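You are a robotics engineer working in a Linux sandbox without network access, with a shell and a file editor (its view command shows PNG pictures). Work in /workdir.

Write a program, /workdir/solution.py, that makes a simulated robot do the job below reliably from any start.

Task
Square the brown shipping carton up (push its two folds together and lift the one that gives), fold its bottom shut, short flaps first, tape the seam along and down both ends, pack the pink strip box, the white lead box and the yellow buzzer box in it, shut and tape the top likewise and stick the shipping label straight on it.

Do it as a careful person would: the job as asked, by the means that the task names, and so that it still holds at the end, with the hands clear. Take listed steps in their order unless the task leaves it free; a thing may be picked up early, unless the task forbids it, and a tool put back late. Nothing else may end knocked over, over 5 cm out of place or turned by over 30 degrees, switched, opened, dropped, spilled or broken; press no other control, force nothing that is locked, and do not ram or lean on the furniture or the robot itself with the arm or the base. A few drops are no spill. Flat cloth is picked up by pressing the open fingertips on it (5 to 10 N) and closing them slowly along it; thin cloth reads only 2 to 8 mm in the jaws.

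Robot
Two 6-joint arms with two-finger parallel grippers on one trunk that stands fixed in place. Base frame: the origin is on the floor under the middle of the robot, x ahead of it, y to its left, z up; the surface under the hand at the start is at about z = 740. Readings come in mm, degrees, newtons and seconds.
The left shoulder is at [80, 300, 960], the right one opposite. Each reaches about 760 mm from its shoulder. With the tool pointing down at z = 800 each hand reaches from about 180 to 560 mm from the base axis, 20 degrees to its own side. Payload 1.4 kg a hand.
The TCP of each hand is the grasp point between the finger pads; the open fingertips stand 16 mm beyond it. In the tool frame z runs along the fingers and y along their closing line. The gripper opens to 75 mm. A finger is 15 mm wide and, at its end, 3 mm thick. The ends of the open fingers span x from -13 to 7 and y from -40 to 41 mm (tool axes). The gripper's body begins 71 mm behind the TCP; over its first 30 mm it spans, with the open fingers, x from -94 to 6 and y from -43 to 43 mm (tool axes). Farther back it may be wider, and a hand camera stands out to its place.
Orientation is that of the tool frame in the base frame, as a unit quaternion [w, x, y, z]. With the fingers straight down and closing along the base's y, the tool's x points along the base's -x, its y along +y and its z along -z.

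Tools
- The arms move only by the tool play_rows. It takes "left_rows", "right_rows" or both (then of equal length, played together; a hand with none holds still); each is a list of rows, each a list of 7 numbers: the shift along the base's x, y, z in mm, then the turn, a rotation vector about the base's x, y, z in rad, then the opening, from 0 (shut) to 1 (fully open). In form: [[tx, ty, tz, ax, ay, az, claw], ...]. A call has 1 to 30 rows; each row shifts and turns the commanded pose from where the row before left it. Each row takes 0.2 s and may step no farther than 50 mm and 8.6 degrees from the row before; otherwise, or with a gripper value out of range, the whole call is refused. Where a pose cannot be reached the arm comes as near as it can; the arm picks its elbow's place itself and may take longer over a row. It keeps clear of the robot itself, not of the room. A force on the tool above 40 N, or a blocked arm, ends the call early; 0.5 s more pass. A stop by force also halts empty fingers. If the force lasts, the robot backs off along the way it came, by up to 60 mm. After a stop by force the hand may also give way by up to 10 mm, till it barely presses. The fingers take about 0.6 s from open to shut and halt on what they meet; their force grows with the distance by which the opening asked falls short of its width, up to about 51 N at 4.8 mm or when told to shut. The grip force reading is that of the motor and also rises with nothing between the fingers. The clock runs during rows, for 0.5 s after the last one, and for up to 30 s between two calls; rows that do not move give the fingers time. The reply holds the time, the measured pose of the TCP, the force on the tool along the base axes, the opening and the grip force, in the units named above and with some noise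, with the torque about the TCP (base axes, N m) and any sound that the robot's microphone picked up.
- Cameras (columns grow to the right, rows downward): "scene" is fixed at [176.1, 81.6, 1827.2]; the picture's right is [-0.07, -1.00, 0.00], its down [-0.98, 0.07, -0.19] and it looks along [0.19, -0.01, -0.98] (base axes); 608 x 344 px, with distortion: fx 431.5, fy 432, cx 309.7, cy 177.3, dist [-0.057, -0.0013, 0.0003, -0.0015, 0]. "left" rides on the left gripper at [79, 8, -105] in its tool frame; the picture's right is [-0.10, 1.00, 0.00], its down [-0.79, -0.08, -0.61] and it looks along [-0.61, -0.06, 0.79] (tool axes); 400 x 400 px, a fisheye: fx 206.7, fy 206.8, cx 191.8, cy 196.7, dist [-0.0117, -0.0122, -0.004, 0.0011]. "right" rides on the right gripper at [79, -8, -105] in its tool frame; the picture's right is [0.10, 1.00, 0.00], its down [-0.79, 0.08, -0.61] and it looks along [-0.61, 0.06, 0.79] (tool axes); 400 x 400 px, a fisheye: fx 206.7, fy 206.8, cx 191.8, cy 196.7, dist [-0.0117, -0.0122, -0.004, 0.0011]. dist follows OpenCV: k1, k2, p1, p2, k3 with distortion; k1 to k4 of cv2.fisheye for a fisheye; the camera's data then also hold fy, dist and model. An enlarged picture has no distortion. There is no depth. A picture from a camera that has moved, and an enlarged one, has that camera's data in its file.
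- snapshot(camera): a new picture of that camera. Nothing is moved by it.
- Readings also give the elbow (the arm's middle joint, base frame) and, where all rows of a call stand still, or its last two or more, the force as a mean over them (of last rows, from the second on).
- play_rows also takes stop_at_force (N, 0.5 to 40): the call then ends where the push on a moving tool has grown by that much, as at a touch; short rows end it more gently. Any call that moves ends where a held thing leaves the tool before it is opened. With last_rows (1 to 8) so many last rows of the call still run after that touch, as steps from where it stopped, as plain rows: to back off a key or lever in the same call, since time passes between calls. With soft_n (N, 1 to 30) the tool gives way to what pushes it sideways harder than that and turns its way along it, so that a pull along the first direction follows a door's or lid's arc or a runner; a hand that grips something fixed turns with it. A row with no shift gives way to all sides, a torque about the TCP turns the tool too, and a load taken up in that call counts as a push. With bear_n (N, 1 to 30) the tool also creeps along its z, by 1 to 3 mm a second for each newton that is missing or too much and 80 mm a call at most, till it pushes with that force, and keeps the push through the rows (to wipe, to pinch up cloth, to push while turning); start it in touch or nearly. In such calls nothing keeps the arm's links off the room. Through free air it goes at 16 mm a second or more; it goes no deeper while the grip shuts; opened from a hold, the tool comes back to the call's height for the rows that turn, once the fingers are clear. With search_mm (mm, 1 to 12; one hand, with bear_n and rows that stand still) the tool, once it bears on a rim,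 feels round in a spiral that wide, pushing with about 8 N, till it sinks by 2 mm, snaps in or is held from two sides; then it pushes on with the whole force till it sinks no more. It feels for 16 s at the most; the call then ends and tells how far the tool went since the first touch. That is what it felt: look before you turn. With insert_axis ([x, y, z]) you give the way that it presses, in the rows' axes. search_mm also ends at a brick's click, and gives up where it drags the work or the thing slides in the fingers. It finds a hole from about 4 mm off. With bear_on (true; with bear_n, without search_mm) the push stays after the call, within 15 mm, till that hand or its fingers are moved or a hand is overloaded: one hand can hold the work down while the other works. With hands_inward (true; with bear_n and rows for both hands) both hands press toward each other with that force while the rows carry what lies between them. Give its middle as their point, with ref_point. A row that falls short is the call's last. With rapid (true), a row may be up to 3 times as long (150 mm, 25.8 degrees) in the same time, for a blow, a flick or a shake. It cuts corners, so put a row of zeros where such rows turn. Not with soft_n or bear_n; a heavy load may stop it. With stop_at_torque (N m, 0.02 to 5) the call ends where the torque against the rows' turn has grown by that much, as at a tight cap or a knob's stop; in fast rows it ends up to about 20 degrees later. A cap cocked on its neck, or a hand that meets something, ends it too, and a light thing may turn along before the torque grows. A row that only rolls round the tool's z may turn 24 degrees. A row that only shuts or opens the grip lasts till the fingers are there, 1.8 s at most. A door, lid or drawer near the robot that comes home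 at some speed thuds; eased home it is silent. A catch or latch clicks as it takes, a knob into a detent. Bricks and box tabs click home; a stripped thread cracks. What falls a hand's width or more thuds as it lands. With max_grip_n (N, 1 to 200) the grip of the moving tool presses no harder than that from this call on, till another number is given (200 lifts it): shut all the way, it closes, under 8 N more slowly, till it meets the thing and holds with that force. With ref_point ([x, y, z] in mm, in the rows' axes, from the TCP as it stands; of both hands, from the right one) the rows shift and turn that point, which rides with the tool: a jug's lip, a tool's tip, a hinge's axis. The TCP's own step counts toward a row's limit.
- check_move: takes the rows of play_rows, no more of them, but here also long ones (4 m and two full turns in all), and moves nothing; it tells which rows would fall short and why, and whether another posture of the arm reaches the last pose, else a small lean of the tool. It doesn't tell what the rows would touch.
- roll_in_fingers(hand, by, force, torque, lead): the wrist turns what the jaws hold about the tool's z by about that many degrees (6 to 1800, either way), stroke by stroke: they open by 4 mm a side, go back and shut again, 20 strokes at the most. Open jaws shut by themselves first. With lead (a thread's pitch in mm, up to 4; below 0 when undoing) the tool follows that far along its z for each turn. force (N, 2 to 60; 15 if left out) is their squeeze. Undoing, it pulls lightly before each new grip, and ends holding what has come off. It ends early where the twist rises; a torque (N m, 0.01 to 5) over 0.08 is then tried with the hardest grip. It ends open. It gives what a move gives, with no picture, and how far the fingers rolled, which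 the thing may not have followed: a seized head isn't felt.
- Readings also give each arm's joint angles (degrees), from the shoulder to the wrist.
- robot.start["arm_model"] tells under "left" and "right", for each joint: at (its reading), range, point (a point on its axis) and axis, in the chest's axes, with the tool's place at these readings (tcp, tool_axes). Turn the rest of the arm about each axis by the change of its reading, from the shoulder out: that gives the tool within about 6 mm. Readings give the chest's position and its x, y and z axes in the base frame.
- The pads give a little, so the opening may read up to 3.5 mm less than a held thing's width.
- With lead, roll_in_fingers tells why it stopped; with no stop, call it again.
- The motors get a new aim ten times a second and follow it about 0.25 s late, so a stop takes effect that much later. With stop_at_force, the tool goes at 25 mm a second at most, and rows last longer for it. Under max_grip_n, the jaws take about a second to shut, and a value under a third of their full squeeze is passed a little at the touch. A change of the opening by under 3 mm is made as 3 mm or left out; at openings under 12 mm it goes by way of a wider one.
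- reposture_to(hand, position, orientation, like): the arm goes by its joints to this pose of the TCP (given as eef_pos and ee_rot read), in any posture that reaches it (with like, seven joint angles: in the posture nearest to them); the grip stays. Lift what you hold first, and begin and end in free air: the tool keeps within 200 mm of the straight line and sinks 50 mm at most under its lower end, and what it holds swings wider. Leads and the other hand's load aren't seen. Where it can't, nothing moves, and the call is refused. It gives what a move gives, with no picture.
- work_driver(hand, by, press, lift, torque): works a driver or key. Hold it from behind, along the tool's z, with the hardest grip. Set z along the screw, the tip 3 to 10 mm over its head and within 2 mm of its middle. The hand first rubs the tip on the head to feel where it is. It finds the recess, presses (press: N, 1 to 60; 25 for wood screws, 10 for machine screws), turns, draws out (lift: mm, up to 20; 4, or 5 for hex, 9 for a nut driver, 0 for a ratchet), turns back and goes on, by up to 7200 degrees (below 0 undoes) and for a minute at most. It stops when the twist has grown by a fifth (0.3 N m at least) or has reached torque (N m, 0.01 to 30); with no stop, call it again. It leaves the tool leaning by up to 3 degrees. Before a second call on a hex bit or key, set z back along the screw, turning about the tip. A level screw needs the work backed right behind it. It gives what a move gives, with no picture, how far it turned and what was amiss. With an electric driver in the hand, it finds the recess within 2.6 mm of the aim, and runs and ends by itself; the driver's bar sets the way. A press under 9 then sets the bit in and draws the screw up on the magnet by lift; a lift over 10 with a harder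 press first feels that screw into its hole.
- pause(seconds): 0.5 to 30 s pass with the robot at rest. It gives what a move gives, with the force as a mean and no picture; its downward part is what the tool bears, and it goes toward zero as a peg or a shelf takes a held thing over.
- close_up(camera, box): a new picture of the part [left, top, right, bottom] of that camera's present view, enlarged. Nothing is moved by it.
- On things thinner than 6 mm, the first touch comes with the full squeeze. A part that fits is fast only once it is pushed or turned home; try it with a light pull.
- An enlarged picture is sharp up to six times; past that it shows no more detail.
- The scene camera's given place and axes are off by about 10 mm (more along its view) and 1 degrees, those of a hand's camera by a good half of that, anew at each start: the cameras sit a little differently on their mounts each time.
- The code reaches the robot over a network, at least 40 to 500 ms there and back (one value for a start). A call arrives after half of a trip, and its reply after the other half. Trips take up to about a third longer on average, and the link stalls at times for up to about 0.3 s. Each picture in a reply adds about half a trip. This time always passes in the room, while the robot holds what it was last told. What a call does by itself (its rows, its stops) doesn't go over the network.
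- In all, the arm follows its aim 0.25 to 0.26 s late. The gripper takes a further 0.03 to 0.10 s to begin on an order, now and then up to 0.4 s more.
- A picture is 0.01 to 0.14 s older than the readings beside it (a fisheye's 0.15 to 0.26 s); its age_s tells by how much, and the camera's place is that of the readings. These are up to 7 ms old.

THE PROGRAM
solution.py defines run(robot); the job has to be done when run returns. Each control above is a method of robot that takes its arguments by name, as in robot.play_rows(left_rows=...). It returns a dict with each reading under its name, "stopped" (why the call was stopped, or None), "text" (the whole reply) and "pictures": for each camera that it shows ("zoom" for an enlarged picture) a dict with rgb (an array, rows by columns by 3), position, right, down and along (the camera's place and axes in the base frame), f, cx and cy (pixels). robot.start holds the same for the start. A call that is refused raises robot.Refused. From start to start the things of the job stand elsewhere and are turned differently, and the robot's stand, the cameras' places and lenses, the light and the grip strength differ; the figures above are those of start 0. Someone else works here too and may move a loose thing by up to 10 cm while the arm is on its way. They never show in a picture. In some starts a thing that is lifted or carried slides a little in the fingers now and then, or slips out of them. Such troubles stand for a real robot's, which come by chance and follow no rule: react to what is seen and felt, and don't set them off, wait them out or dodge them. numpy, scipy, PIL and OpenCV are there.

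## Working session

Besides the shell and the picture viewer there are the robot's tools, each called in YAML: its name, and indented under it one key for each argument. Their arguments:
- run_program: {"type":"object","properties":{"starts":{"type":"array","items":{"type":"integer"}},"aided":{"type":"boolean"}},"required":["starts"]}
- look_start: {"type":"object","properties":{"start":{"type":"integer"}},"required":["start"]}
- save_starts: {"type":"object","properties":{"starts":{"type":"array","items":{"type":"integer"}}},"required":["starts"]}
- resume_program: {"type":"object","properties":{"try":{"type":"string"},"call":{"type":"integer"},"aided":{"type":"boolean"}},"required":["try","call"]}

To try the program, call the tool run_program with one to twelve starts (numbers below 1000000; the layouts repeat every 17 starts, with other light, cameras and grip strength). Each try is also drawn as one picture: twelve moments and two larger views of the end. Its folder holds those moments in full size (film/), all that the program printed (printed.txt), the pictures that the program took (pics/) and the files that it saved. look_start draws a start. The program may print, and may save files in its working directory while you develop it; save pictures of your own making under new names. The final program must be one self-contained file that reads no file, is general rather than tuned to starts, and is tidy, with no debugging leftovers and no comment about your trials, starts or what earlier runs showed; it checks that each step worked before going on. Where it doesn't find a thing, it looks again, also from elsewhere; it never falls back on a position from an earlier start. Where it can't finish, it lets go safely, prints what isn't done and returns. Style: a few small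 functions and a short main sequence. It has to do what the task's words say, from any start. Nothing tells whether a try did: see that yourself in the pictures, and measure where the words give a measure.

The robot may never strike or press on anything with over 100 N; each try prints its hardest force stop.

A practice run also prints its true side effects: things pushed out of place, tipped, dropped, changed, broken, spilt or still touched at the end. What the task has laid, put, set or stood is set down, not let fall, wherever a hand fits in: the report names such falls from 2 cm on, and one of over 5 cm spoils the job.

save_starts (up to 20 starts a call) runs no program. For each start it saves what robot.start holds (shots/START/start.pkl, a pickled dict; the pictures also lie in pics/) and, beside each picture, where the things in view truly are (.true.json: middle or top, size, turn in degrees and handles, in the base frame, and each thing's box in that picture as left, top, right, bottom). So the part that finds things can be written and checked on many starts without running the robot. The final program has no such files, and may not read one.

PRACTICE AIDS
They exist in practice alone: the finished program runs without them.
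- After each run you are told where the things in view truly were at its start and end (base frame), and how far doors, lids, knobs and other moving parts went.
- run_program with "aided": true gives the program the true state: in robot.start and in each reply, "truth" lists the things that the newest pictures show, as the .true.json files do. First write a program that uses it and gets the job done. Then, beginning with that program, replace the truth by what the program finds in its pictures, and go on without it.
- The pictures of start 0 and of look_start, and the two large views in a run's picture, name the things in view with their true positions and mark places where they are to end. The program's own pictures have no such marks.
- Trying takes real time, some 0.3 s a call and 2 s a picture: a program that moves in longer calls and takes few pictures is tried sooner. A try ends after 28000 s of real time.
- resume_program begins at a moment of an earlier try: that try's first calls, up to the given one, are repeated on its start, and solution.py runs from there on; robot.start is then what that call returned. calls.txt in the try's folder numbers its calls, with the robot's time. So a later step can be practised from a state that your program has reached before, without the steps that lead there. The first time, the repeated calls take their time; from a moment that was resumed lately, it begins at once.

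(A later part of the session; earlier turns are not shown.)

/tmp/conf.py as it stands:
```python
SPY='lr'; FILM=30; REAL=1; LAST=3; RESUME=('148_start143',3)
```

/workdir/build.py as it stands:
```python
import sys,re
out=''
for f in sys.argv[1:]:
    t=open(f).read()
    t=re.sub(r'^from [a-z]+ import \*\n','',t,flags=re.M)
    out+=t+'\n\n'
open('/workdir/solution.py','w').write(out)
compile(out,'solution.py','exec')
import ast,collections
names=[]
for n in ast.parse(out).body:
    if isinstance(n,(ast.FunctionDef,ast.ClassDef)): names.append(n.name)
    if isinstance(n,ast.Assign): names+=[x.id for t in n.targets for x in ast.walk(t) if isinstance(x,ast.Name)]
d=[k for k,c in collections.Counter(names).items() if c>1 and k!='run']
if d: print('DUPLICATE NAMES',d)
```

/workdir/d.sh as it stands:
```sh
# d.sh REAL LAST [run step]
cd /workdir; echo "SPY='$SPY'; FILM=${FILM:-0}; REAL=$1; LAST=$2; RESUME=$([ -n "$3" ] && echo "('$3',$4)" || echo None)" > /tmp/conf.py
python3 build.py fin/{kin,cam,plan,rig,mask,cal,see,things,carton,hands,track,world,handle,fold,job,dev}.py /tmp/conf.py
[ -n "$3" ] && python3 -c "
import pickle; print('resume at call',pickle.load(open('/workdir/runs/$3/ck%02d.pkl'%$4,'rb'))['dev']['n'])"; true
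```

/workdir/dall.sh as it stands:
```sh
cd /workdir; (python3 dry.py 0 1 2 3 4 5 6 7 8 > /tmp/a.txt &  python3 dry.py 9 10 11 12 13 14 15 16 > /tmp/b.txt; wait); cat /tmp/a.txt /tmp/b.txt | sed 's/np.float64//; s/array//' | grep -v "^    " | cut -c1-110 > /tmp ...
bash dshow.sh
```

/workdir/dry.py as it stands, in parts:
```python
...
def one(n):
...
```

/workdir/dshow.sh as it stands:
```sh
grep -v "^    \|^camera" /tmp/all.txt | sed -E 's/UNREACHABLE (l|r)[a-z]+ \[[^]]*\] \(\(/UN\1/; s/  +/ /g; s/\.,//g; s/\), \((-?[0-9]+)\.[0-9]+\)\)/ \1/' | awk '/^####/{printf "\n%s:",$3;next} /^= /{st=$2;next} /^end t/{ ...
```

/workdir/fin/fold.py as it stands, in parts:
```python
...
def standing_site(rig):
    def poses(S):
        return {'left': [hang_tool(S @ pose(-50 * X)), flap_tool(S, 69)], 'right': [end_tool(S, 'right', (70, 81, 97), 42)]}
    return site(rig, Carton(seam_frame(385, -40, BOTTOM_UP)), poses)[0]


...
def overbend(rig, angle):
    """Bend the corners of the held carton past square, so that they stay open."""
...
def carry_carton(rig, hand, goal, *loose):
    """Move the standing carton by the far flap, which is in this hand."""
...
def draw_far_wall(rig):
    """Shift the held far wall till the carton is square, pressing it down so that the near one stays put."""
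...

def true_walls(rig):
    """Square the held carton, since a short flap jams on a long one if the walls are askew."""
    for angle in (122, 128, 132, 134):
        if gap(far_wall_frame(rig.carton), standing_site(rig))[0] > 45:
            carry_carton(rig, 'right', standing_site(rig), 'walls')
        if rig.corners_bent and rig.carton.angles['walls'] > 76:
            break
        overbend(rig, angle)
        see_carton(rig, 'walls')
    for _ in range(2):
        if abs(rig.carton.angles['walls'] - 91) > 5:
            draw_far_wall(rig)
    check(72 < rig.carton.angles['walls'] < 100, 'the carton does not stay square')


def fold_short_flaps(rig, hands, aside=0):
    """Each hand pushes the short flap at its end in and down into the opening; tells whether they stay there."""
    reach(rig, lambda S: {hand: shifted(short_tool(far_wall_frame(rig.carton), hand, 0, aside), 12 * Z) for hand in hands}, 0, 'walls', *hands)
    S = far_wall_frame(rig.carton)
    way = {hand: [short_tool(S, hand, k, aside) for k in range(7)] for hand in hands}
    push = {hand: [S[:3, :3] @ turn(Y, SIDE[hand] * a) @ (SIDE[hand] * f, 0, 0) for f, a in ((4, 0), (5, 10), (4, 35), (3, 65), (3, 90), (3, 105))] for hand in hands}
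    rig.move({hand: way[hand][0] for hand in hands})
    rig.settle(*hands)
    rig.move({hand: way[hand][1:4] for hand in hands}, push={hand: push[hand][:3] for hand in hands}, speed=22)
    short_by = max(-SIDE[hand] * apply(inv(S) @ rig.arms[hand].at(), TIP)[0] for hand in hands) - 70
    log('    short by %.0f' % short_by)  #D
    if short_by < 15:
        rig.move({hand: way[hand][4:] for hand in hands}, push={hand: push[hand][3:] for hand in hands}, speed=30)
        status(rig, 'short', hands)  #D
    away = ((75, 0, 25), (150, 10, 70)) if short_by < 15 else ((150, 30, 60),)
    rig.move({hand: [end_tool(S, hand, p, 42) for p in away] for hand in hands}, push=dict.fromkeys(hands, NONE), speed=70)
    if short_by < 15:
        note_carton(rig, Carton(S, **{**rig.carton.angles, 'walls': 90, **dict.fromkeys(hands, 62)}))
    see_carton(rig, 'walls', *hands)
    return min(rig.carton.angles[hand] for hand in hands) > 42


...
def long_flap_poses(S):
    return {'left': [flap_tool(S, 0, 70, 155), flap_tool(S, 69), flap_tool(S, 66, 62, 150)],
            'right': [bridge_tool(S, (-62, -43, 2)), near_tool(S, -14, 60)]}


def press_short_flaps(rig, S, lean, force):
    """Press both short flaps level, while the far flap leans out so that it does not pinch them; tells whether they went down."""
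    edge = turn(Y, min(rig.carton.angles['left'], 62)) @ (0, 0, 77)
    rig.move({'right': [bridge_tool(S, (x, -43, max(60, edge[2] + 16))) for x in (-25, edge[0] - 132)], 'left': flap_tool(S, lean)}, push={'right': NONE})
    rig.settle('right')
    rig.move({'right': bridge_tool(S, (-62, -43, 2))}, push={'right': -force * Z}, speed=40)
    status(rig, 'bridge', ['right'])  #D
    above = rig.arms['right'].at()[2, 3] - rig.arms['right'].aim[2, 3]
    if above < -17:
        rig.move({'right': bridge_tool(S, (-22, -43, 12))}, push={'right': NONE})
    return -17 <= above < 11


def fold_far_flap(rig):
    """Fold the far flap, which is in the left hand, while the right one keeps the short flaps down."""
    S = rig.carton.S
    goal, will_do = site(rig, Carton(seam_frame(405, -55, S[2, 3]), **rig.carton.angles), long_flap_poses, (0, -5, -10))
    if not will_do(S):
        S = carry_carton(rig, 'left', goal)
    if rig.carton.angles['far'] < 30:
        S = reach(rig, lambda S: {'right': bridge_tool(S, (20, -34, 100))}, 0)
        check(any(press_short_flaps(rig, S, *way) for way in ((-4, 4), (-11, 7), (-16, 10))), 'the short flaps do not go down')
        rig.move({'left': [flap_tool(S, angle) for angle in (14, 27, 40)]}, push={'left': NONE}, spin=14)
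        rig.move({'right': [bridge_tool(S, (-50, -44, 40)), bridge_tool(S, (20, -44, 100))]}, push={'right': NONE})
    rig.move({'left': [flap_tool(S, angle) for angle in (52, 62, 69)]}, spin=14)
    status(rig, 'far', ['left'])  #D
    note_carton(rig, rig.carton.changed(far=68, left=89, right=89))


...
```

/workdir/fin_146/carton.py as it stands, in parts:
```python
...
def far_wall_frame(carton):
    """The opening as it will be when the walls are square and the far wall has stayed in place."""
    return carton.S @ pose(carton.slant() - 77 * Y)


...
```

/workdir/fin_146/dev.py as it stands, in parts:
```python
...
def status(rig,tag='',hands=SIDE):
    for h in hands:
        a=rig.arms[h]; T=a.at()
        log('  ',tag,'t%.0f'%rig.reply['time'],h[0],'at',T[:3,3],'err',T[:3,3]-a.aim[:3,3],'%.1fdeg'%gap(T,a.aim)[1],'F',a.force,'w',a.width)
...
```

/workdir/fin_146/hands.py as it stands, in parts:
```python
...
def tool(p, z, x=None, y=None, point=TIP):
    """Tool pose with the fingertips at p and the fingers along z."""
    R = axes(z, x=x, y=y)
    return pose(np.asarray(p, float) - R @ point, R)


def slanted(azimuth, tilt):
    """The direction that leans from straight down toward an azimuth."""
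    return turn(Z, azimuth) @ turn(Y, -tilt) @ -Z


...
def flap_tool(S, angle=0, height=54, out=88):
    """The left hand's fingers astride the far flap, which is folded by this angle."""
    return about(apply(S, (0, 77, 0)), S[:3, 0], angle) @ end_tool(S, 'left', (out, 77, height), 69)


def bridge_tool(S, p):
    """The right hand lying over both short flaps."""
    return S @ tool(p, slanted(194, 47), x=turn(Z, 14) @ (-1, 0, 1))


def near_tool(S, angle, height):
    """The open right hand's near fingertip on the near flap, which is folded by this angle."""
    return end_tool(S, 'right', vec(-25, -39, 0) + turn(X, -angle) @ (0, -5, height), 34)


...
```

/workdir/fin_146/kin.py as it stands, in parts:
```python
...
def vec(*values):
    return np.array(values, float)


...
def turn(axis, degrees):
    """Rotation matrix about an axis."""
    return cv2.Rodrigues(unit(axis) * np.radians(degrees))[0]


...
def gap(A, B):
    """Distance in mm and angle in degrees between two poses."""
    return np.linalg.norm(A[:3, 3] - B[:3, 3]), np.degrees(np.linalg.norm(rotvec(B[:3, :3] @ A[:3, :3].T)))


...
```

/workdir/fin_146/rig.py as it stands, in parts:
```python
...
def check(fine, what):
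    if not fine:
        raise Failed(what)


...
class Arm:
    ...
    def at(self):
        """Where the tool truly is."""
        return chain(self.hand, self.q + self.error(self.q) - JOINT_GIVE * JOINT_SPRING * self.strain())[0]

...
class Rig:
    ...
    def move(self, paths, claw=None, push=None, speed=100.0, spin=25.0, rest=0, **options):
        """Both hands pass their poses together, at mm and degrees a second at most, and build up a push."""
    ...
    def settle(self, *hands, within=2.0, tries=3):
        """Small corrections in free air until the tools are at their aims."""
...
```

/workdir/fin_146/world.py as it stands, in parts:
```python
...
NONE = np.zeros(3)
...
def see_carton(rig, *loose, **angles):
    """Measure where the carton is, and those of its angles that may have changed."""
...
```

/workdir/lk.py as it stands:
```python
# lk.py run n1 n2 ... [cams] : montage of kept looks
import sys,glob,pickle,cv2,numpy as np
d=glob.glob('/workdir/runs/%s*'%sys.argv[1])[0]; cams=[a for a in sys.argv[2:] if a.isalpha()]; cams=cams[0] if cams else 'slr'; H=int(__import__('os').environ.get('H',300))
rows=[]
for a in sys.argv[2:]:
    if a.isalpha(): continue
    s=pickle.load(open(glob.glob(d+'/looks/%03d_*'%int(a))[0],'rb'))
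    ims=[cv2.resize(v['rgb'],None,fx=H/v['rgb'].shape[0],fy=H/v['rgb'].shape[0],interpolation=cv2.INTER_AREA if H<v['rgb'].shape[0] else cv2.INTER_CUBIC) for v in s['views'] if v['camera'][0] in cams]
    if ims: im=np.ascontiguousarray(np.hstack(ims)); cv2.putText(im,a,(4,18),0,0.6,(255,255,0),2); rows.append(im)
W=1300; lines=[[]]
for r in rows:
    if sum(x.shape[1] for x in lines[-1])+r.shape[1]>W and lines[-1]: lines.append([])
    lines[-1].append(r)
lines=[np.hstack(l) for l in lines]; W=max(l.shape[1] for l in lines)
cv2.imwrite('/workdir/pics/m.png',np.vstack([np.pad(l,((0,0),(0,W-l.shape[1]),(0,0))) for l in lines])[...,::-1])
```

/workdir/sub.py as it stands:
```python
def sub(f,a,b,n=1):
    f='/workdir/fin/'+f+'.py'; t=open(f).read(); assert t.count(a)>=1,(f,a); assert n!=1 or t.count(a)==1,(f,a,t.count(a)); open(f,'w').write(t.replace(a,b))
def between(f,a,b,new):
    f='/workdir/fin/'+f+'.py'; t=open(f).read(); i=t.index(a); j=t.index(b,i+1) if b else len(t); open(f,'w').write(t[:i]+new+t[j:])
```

```bash
cd /workdir; cut -c1-200 runs/149_start143/log.txt
```

```text
== 3 fold_long_flaps call 401 t472
site (0, 0, 0) worth 10
     spy  35 [377.8  20.2 917.4] yaw 0.9 tip 0 w=85 n=-1 f=-3 l=46 r=53 L [-86.  78.  54.] [-4. -1.  1.] R [127.   3.  71.] [-0.  0. -0.]
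     spy  36 [389.7  -9.6 917.6] yaw 0.6 tip 0 w=85 n=-2 f=-3 l=46 r=53 L [-85.  78.  55.] [-5. -1. -0.] R [97. -8. 71.] [ 0.  1. -2.]
     spy  37 [405.1 -49.1 917.2] yaw 0.3 tip 0 w=85 n=-2 f=-3 l=46 r=53 L [-86.  78.  53.] [-6.  1.  0.] R [ 57. -23.  72.] [ 0.  1. -2.]
     spy  38 [410.1 -49.9 918.3] yaw 0.5 tip 1 w=85 n=-2 f=-3 l=46 r=53 L [-85.  79.  54.] [-6.  1. -1.] R [ 56. -27.  72.] [ 1.  0. -1.]
   #39 t480 slr [411.  -50.7 918. ] yaw 0.3 tip 0 w=86 n=0 f=-2 l=50 r=58 fit 0.46 | off [ 0.8 -0.8] -0.2 l+4 r+5 tip 1
     spy  40 [410.4 -50.5 918.5] yaw 0.4 tip 1 w=85 n=-2 f=-3 l=46 r=53 L [-85.  78.  53.] [-5.  0. -0.] R [ 21. -32.  98.] [-4. -1. -1.]
   #41 t489 slr [412.2 -51.6 918. ] yaw 0.5 tip 0 w=86 n=0 f=-2 l=50 r=58 fit 0.44 | off [ 1.7 -1. ] 0.1 l+4 r+5 tip 1
     spy  42 [411.6 -50.5 918.2] yaw 0.8 tip 1 w=85 n=-2 f=-4 l=46 r=53 L [-87.  81.  54.] [-6. -1. -2.] R [-72. -46.  65.] [-4. -1. -1.]
     spy  43 [411.6 -50.5 918.2] yaw 0.8 tip 1 w=85 n=-2 f=-4 l=46 r=53 L [-87.  81.  53.] [-6. -0. -1.] R [-73. -41.  64.] [-6. -1. -1.]
     spy  44 [411.4 -49.8 916.8] yaw 1.3 tip 0 w=86 n=-1 f=-5 l=44 r=68 L [-87.  82.  53.] [-4.  0. -2.] R [-77. -44.  58.] [-2.  1. 20.]
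   bridge t496 r at [368.1  14.6 986.9] err [-2.9 13.9 53.7] 8.4deg F [-2.2  1.  20.2] w 0.0
     spy  45 [416.3 -51.  919.1] yaw 1.9 tip 1 w=84 n=-3 f=-9 l=46 r=53 L [-86.  86.  53.] [-7. -1. -2.] R [-73. -50.  62.] [-4. -1. -1.]
     spy  46 [416.2 -50.9 919.2] yaw 1.7 tip 1 w=84 n=-3 f=-9 l=46 r=53 L [-86.  85.  53.] [-7. -1. -2.] R [-74. -46.  60.] [-5. -0. -2.]
     spy  47 [416.1 -50.5 919.3] yaw 1.6 tip 1 w=84 n=-3 f=-9 l=46 r=53 L [-87.  86.  53.] [-6. -1. -2.] R [-74. -45.  64.] [-2.  1. -2.]
     spy  48 [415.7 -50.5 919.3] yaw 1.5 tip 1 w=84 n=-3 f=-9 l=46 r=53 L [-87.  86.  53.] [-7. -1. -1.] R [-73. -47.  61.] [4. 1. 1.]
     spy  49 [416.4 -52.  916.8] yaw 1.8 tip 0 w=85 n=-2 f=-10 l=45 r=72 L [-87.  87.  53.] [-5. -2. -3.] R [-77. -49.  59.] [-2. -1. 20.]
   bridge t506 r at [367.4  12.1 986.7] err [-3.7 11.4 53.6] 9.8deg F [-2.3 -0.8 20.1] w 0.0
     spy  50 [416.4 -50.1 922.5] yaw 1.6 tip 4 w=84 n=-3 f=-11 l=46 r=53 L [-86.  88.  53.] [-6. -1. -2.] R [-73. -54.  55.] [-5. -2. -2.]
     spy  51 [416.3 -50.  922.6] yaw 1.6 tip 4 w=84 n=-3 f=-11 l=46 r=53 L [-86.  87.  53.] [-7. -1. -1.] R [-74. -47.  57.] [-5. -1. -1.]
     spy  52 [415.3 -51.1 922.1] yaw 1.5 tip 4 w=85 n=-2 f=-11 l=46 r=54 L [-87.  88.  53.] [-7. -0. -2.] R [-73. -50.  52.] [0. 1. 1.]
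     spy  53 [415.3 -51.1 922.1] yaw 1.5 tip 4 w=85 n=-2 f=-11 l=46 r=54 L [-87.  88.  53.] [-6. -1. -2.] R [-73. -50.  54.] [ 1.  1. -2.]
     spy  54 [418.4 -52.4 916.8] yaw 1.8 tip 0 w=85 n=-1 f=-14 l=43 r=70 L [-88.  91.  52.] [-6. -1. -3.] R [-78. -52.  60.] [-3. -2. 24.]
   bridge t516 r at [366.7  12.4 988.4] err [-4.4 11.7 55.3] 10.3deg F [-3.  -1.5 23.7] w 0.0
FAILED the short flaps do not go down call 481
```

```bash
cd /workdir; H=400 python3 lk.py 149_start143 43 44 slr
```

```text
(no output)
```

View /workdir/pics/m.png

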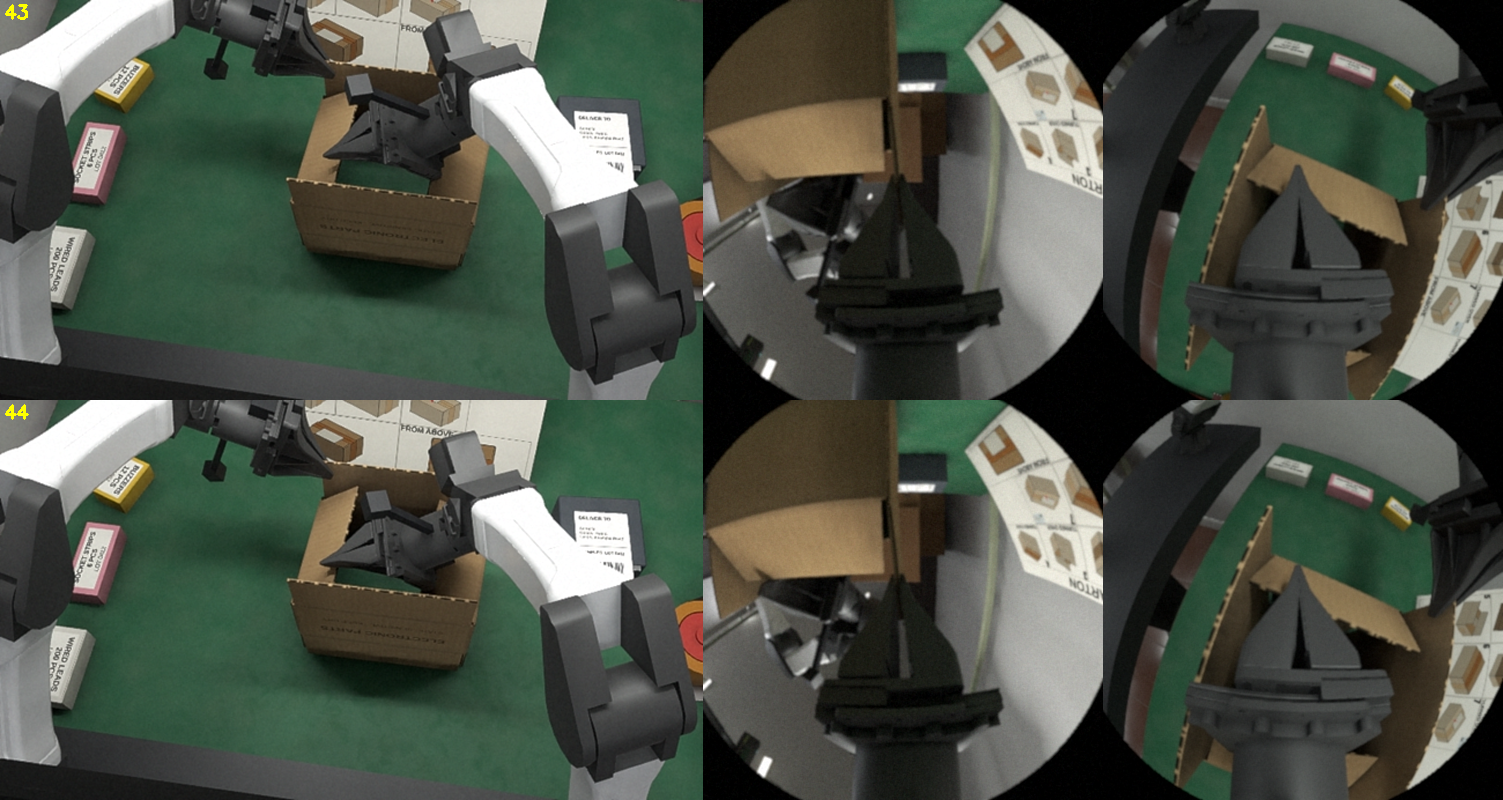

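```bash
cd /workdir; python3 - <<'E'
from sub import *
between('hands','def bridge_tool','def near_tool','''def bridge_tool(S, p, tilt=47):
    """The right hand lying over both short flaps, or, with less tilt, touching only the left one."""
    return S @ tool(p, slanted(194, tilt), x=turn(Z, 14) @ (-1, 0, 1))


''')
between('fold','def press_short_flaps','def fold_far_flap','''def press_short_flaps(rig, S, lean, force):
    """Press the left short flap level and then the right one, while the far flap leans out so that it does not pinch them; tells whether they went down."""
    right, start = rig.arms['right'], min(rig.carton.angles['left'], 62)

    def on_flap(angle):
        return vec(-112, -43, 3) + turn(Y, angle) @ (0, 0, 52)
    over = max(60, 77 * np.cos(np.radians(start)) + 16)
    rig.move({'right': [bridge_tool(S, (-25, -43, over + 8), 36), bridge_tool(S, (*on_flap(start)[:2], over), 27)], 'left': flap_tool(S, lean)}, push={'right': NONE})
    rig.settle('right')
    angles = np.linspace(start, 88, 4)
    rig.move({'right': [bridge_tool(S, on_flap(a), 27) for a in angles]}, push={'right': [S[:3, :3] @ turn(Y, a) @ (force, 0, 0) for a in angles]}, speed=40)
    status(rig, 'tip', ['right'])  #D
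    rig.move({'right': bridge_tool(S, (-62, -43, 2))}, push={'right': -force * Z}, speed=40, spin=18)
    status(rig, 'bridge', ['right'])  #D
    above = right.at()[2, 3] - right.aim[2, 3]
    if above < -17:
        rig.move({'right': bridge_tool(S, (-22, -43, 12))}, push={'right': NONE})
    return -17 <= above < 11


''')
sub('fold',"'right': [bridge_tool(S, (-62, -43, 2)), near_tool","'right': [bridge_tool(S, (-62, -43, 2)), bridge_tool(S, (-72, -43, 65), 27), near_tool")
between('fold','def true_walls','def fold_short_flaps','''def true_walls(rig):
    """Square the held carton, since a short flap jams on a long one if the walls are askew."""
    enough = 84 if rig.carton.angles['left'] < 20 else 76
    for angle in (122, 128, 132, 134):
        if gap(far_wall_frame(rig.carton), standing_site(rig))[0] > 45:
            carry_carton(rig, 'right', standing_site(rig), 'walls')
        if rig.corners_bent and rig.carton.angles['walls'] > enough:
            break
        overbend(rig, angle)
        see_carton(rig, 'walls')
    if rig.carton.angles['walls'] > 97:
        draw_far_wall(rig)
    check(72 < rig.carton.angles['walls'] < 100, 'the carton does not stay square')


''')
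E
sed -n '/def move/,/def firm/p' fin/rig.py; sed -n '/^def site/,/^def /p' fin/*.py; bash dall.sh | grep -o "FAIL[^;]*\|UNREACH[^;]*\|TIGHT[^;]*\|Error.*" | sort | uniq -c | sort -rn | head
```

```text
    def move(self, paths, claw=None, push=None, speed=100.0, spin=25.0, rest=0, **options):
        """Both hands pass their poses together, at mm and degrees a second at most, and build up a push."""
        size = max(len(p) if isinstance(p, list) else 1 for p in paths.values())

        def spread(first, values):
            values = [first] + (values if isinstance(values, list) else [values])
            return values + values[-1:] * (size + 1 - len(values))
        pushes = {h: spread(self.arms[h].push, (push or {}).get(h, self.arms[h].push)) for h in paths}
        paths = {h: spread(self.arms[h].aim, p) for h, p in paths.items()}
        seconds = [max(max(*(gap(paths[h][k], paths[h][k + 1]) / vec(speed, spin)),
                           np.linalg.norm(pushes[h][k + 1] - pushes[h][k]) / 20, 1e-4) for h in paths) for k in range(size)]
        clock = np.r_[0, np.cumsum(seconds)]
        marks = np.interp(np.linspace(0, clock[-1], int(np.ceil(clock[-1] / 0.2)) + 1)[1:], clock, np.arange(size + 1))
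        marks = [(min(int(m), size - 1), m - min(int(m), size - 1)) for m in list(marks) + [size] * rest]
        commands = {}
        for h, p in paths.items():
            arm, f = self.arms[h], pushes[h]
            arm.claw = (claw or {}).get(h, arm.claw)
            poses = [blend(p[k], p[k + 1], s) for k, s in marks]
            worst = min(poses, key=arm.margin)
            log('UNREACHABLE', h, worst[:3, 3], joints_for(h, worst)) if arm.margin(worst) < 0 else 0  #D
            check(arm.margin(worst) > min(0, arm.margin(arm.aim)) - 9, 'the %s hand cannot reach its place' % h)
            commands[h] = [arm.command(T, f[k] + s * (f[k + 1] - f[k])) for T, (k, s) in zip(poses, marks)]
        return self.send(commands, **options)

    def room(self, hand, skip=()):
        """A function that tells how far spheres of this arm keep from everything known."""
        other = self.arms['left' if hand == 'right' else 'right']
        others = whole_arm(other.hand, other.aim, other.width, other.held)
        blocks = FIXED + [b for name, b in self.blocks.items() if name not in skip]
        return lambda spheres: clearance(spheres, blocks, others)

    def travel(self, hand, goal, claw=None, speed=170, spin=35):
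        """A planned move through free air."""
        arm = self.arms[hand]
        width = max(arm.width, 75 * (claw or 0))
        way, free = plan_path(joints_for(hand, arm.aim)[0], joints_for(hand, goal)[0], lambda q: balls(hand, q, width, arm.held), self.room(hand))
        log('TIGHT', hand, free, goal[:3, 3]) if free < 0 else 0  #D
        check(free > -25, 'the %s hand finds no free way' % hand)
        if self.move({hand: [chain(hand, q)[0] for q in way]}, None if claw is None else {hand: claw}, speed=speed, spin=spin) and arm.adrift:
            self.anchor(hand)

    def settle(self, *hands, within=2.0, tries=3):
        """Small corrections in free air until the tools are at their aims."""
        for _ in range(tries):
            commands = {}
            for h in hands:
                arm = self.arms[h]
                if np.linalg.norm(apply(arm.at(), arm.point) - apply(arm.aim, arm.point)) > within:
                    goal = arm.motor_joints(arm.aim)
                    held = arm.trim + arm.effort(goal, arm.push)
                    miss, pull = goal - arm.q, joints_for(h, arm.sent)[0] - held - arm.q
                    way = np.sign(miss)
                    lead = way * np.clip(way * pull, 0.7 * JOINT_LAG, 3 * JOINT_LAG)
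                    arm.lead = np.where(np.abs(miss) > 0.15, lead, pull - miss)
                    commands[h] = [arm.pose_for(goal + arm.lead + held)]
            if not commands:
                break
            self.send(commands)

    def firm(self, paths, push=None, bearing=None, limit=1.0, **options):
def site(rig, usual, poses, swivels=(0,), further=lambda S, blocks: np.inf):
    """The place near the usual one at which a carton stands free and the hands best take their poses; and a test for places that will do."""
    blocks = solid(rig, 'carton', *BOXES)

    def worth(S):
        rim = np.vstack([a + (np.roll(a, 1, 0) - a) * s for a in Carton(S, **usual.angles).corners() for s in (0, 0.5)])
        room = min(clearance(np.c_[rim, np.zeros(len(rim))], blocks[1:]) - 4, rim[:, 0].mean() - rig.edge - 70, further(S, blocks))
        room = room if usual.lies() else min(room, rim[:, 0].min() - rig.edge + 38)
        return room if room < -15 else min(room, *(ease(rig, hand, own, blocks) for hand, own in poses(S).items()))
    changes = itertools.product(range(-80, 61, 10), range(-80, 61, 20), swivels)
    change, value = choose(changes, lambda c: 0.05 * np.linalg.norm(vec(*c) * (1, 1, 2)), lambda c: worth(slid(usual.S, c)))
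    log('site', change, 'worth %.0f' % value)  #D
    goal = slid(usual.S, change)
    return goal, lambda S: (gap(S, goal) < vec(9, 3)).all() or (gap(S, goal) < vec(32, 9)).all() and worth(S) > value - 6


def reach(rig, poses, claw, *loose):
     17 Error: name 'tiplog' is not defined; [fold_l] ;
```

```bash
cd /workdir; grep -n "labellog" dry*.py dall.sh 2>/dev/null | head -3 | cut -c1-200; bash d.sh 1 3 148_start143 3
```

```text
dry.py:14:def labellog(*a): pass
resume at call 401
```

resume_program:
  try: "148_start143"
  call: 401
  aided: true

```text
start 143: the program ran to its end; ended at 539 s after 55 calls; force stops 0; side effects: none; picture: runs/150_start143/film.png
truly, at the start (base frame, mm): pink strip box middle [428.0, 331.0, 758.0], turned -49.0 degrees; brown shipping carton inside top [259.0, 68.0, 818.0], turned -70.0 degrees; white lead box middle [260.0, 283.0, 759.0], turned -154.0 degrees; yellow buzzer box middle [570.0, -63.0, 757.0], turned -151.0 degrees; shipping label middle [524.0, -335.0, 815.0], turned -85.0 degrees; brown shipping carton left top flap middle [368.0, 146.0, 748.0], turned to 0.0 degrees (shut 90.0, open 0.0); brown shipping carton left wall middle [288.0, 116.0, 748.0], turned to 2.0 degrees (shut 90.0, open 0.0); brown shipping carton front top flap middle [384.0, 114.0, 742.0], turned to 0.0 degrees (shut 90.0, open 0.0); red tape gun middle [381.0, -492.0, 769.0], turned 3.0 degrees; brown shipping carton left bottom flap middle [209.0, 87.0, 748.0], turned to 0.0 degrees (shut 90.0, open 0.0); brown shipping carton front bottom flap middle [217.0, 53.0, 742.0], turned to 0.0 degrees (shut 90.0, open 0.0); brown shipping carton back top flap middle [436.0, -26.0, 751.0], turned to 0.0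 degrees (shut 90.0, open 0.0); brown shipping carton back wall middle [353.0, -57.0, 751.0], turned to 178.0 degrees (shut 90.0, open 0.0); label feeder middle [550.0, -333.0, 777.0], turned -85.0 degrees; brown shipping carton back bottom flap middle [269.0, -88.0, 751.0], turned to 0.0 degrees (shut 90.0, open 0.0); brown shipping carton right bottom flap middle [285.0, -119.0, 744.0], turned to -0.0 degrees (shut 90.0, open 0.0)
truly, at the end (base frame, mm): brown shipping carton middle [351.0, -91.0, 866.0], turned -88.0 degrees; pink strip box middle [423.0, 399.0, 758.0], turned 0.0 degrees; brown shipping carton inside top [428.0, -89.0, 911.0], turned -88.0 degrees; white lead box middle [260.0, 397.0, 759.0], turned 180.0 degrees; yellow buzzer box middle [565.0, 400.0, 757.0], turned 161.0 degrees; shipping label middle [524.0, -335.0, 815.0], turned -85.0 degrees; brown shipping carton back bottom flap middle [477.0, -87.0, 944.0], turned to 46.3 degrees (shut 90.0, open 0.0); brown shipping carton front bottom flap middle [379.0, -90.0, 943.0], turned to 47.7 degrees (shut 90.0, open 0.0); brown shipping carton left wall middle [424.0, 23.0, 866.0], turned to 89.8 degrees (shut 90.0, open 0.0); brown shipping carton right bottom flap middle [430.0, -163.0, 915.0], turned to 86.7 degrees (shut 90.0, open 0.0); brown shipping carton left bottom flap middle [425.0, -15.0, 915.0], turned to 86.8 degrees (shut 90.0, open 0.0); brown shipping carton right wall middle [432.0, -201.0, 866.0], turned to 89.8 degrees (shut 90.0, open 0.0); brown shipping carton back wall middle [504.0, -86.0, 866.0], turned to 90.2 degrees (shut 90.0, open 0.0); brown shipping carton left top flap middle [424.0, 23.0, 782.0], turned to -0.0 degrees (shut 90.0, open 0.0); brown shipping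 carton right top flap middle [432.0, -201.0, 782.0], turned to -0.0 degrees (shut 90.0, open 0.0); brown shipping carton back top flap middle [505.0, -86.0, 778.0], turned to -0.4 degrees (shut 90.0, open 0.0)
truly, parts that move: brown shipping carton left top flap turns from 90 (shut) to 0 (open) degrees: 0 at the start, 0 to 0 on the way, -0 at the end; brown shipping carton left wall turns from 90 (shut) to 0 (open) degrees: 2 at the start, 2 to 90.4 on the way, 89.8 at the end; brown shipping carton front top flap turns from 90 (shut) to 0 (open) degrees: 0 at the start, -0.3 to 1.2 on the way, 1.2 at the end; brown shipping carton left bottom flap turns from 90 (shut) to 0 (open) degrees: 0 at the start, 0 to 90 on the way, 86.8 at the end; brown shipping carton front bottom flap turns from 90 (shut) to 0 (open) degrees: 0 at the start, -1.7 to 90.3 on the way, 47.7 at the end; brown shipping carton back top flap turns from 90 (shut) to 0 (open) degrees: 0 at the start, -0.7 to 0.3 on the way, -0.4 at the end; brown shipping carton back wall turns from 90 (shut) to 0 (open) degrees: 178 at the start, 89.6 to 178 on the way, 90.2 at the end; brown shipping carton back bottom flap turns from 90 (shut) to 0 (open) degrees: 0 at the start, -4.9 to 89 on the way, 46.3 at the end
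```

```bash
cd /workdir; cut -c1-170 runs/150_start143/log.txt | head -50
```

```text
== 3 fold_long_flaps call 401 t472
site (20, -20, 0) worth 10
   #35 t479 slr [427.7 -69.5 918. ] yaw 0.2 tip 0 w=86 n=0 f=-2 l=50 r=58 fit 0.44 | off [ 0.9 -1.1] 0.1 l+4 r+5 tip 1
   #36 t487 slr [429.1 -70.3 918. ] yaw 0.5 tip 0 w=86 n=0 f=-2 l=50 r=58 fit 0.45 | off [ 1.5 -1.3] 0.3 l+4 r+5 tip 1
   tip t494 r at [381.1  -7.6 944. ] err [-5.7  7.4  5.6] 1.6deg F [-0.6  2.9  7.9] w 0.0
   bridge t496 r at [381.2 -13.4 932.4] err [-6.7  4.5 -0.7] 1.2deg F [-0.1  2.7  5.9] w 0.0
   far t505 l at [449.3  33.4 940.4] err [-2.8 -0.6  2. ] 1.7deg F [0.2 0.2 2.8] w 2.7
   #37 t513 slr [427.7 -77.5 918. ] yaw 1.4 tip 0 w=86 n=-2 f=68 l=89 r=89 fit 0.41 | off [ 0.6 -1.2] 0.4 w-4 tip 1
    near 12 6 [-23.5   8.3  62.7]
    near 16 5 [-23.   12.3  61.7]
    near 16 6 [-23.   13.1  61.4]
    near 16 7 [-24.   12.9  60.6]
    near 22 9 [-23.1  18.6  58.8]
    near 32 9 [-23.1  28.9  54.4]
    near 45 9 [-23.4  40.4  46.1]
    near 57 7 [-22.8  49.5  35.8]
   #38 t527 slr [428.9 -78.6 918. ] yaw 2.1 tip 0 w=86 n=65 f=66 l=89 r=89 fit 0.38 | off [-0.7 -2.4] 0.2 w-4 n-6 tip 0
    tip near down [-24.  10.  19.] roll -0 F [-0. -1. 16.] true tip [-22.  10.  20.] [429.1 -76.2 916.8] yaw 1.9 tip 0 w=90 n=77 f=69 l=89 r=89
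    tip creased [-24.   6.   6.] roll -0 F [ 2.  3. 25.] true tip [-22.   6.   8.] [429.1 -76.2 916.8] yaw 1.9 tip 0 w=90 n=90 f=89 l=90 r=90
   #39 t539 slr [424.9 -91.7 918. ] yaw 2.9 tip 0 w=86 n=49 f=45 l=89 r=89 fit 0.44 | off [ 0.  -1.9] 0.5  tip 0
DONE t539
call 456
```

```bash
cd /workdir; sed -i 's/^def labellog(\*a): pass/def labellog(*a): pass\ndef tiplog(*a): pass/' dry.py; bash dall.sh | grep -o "FAIL[^;]*\|UNREACH[^;]*\|TIGHT[^;]*\|Error.*" | sort | uniq -c | sort -rn | head; bash d.sh 1 99
```

```text
     17 FAILED the long flaps are not held shut
```

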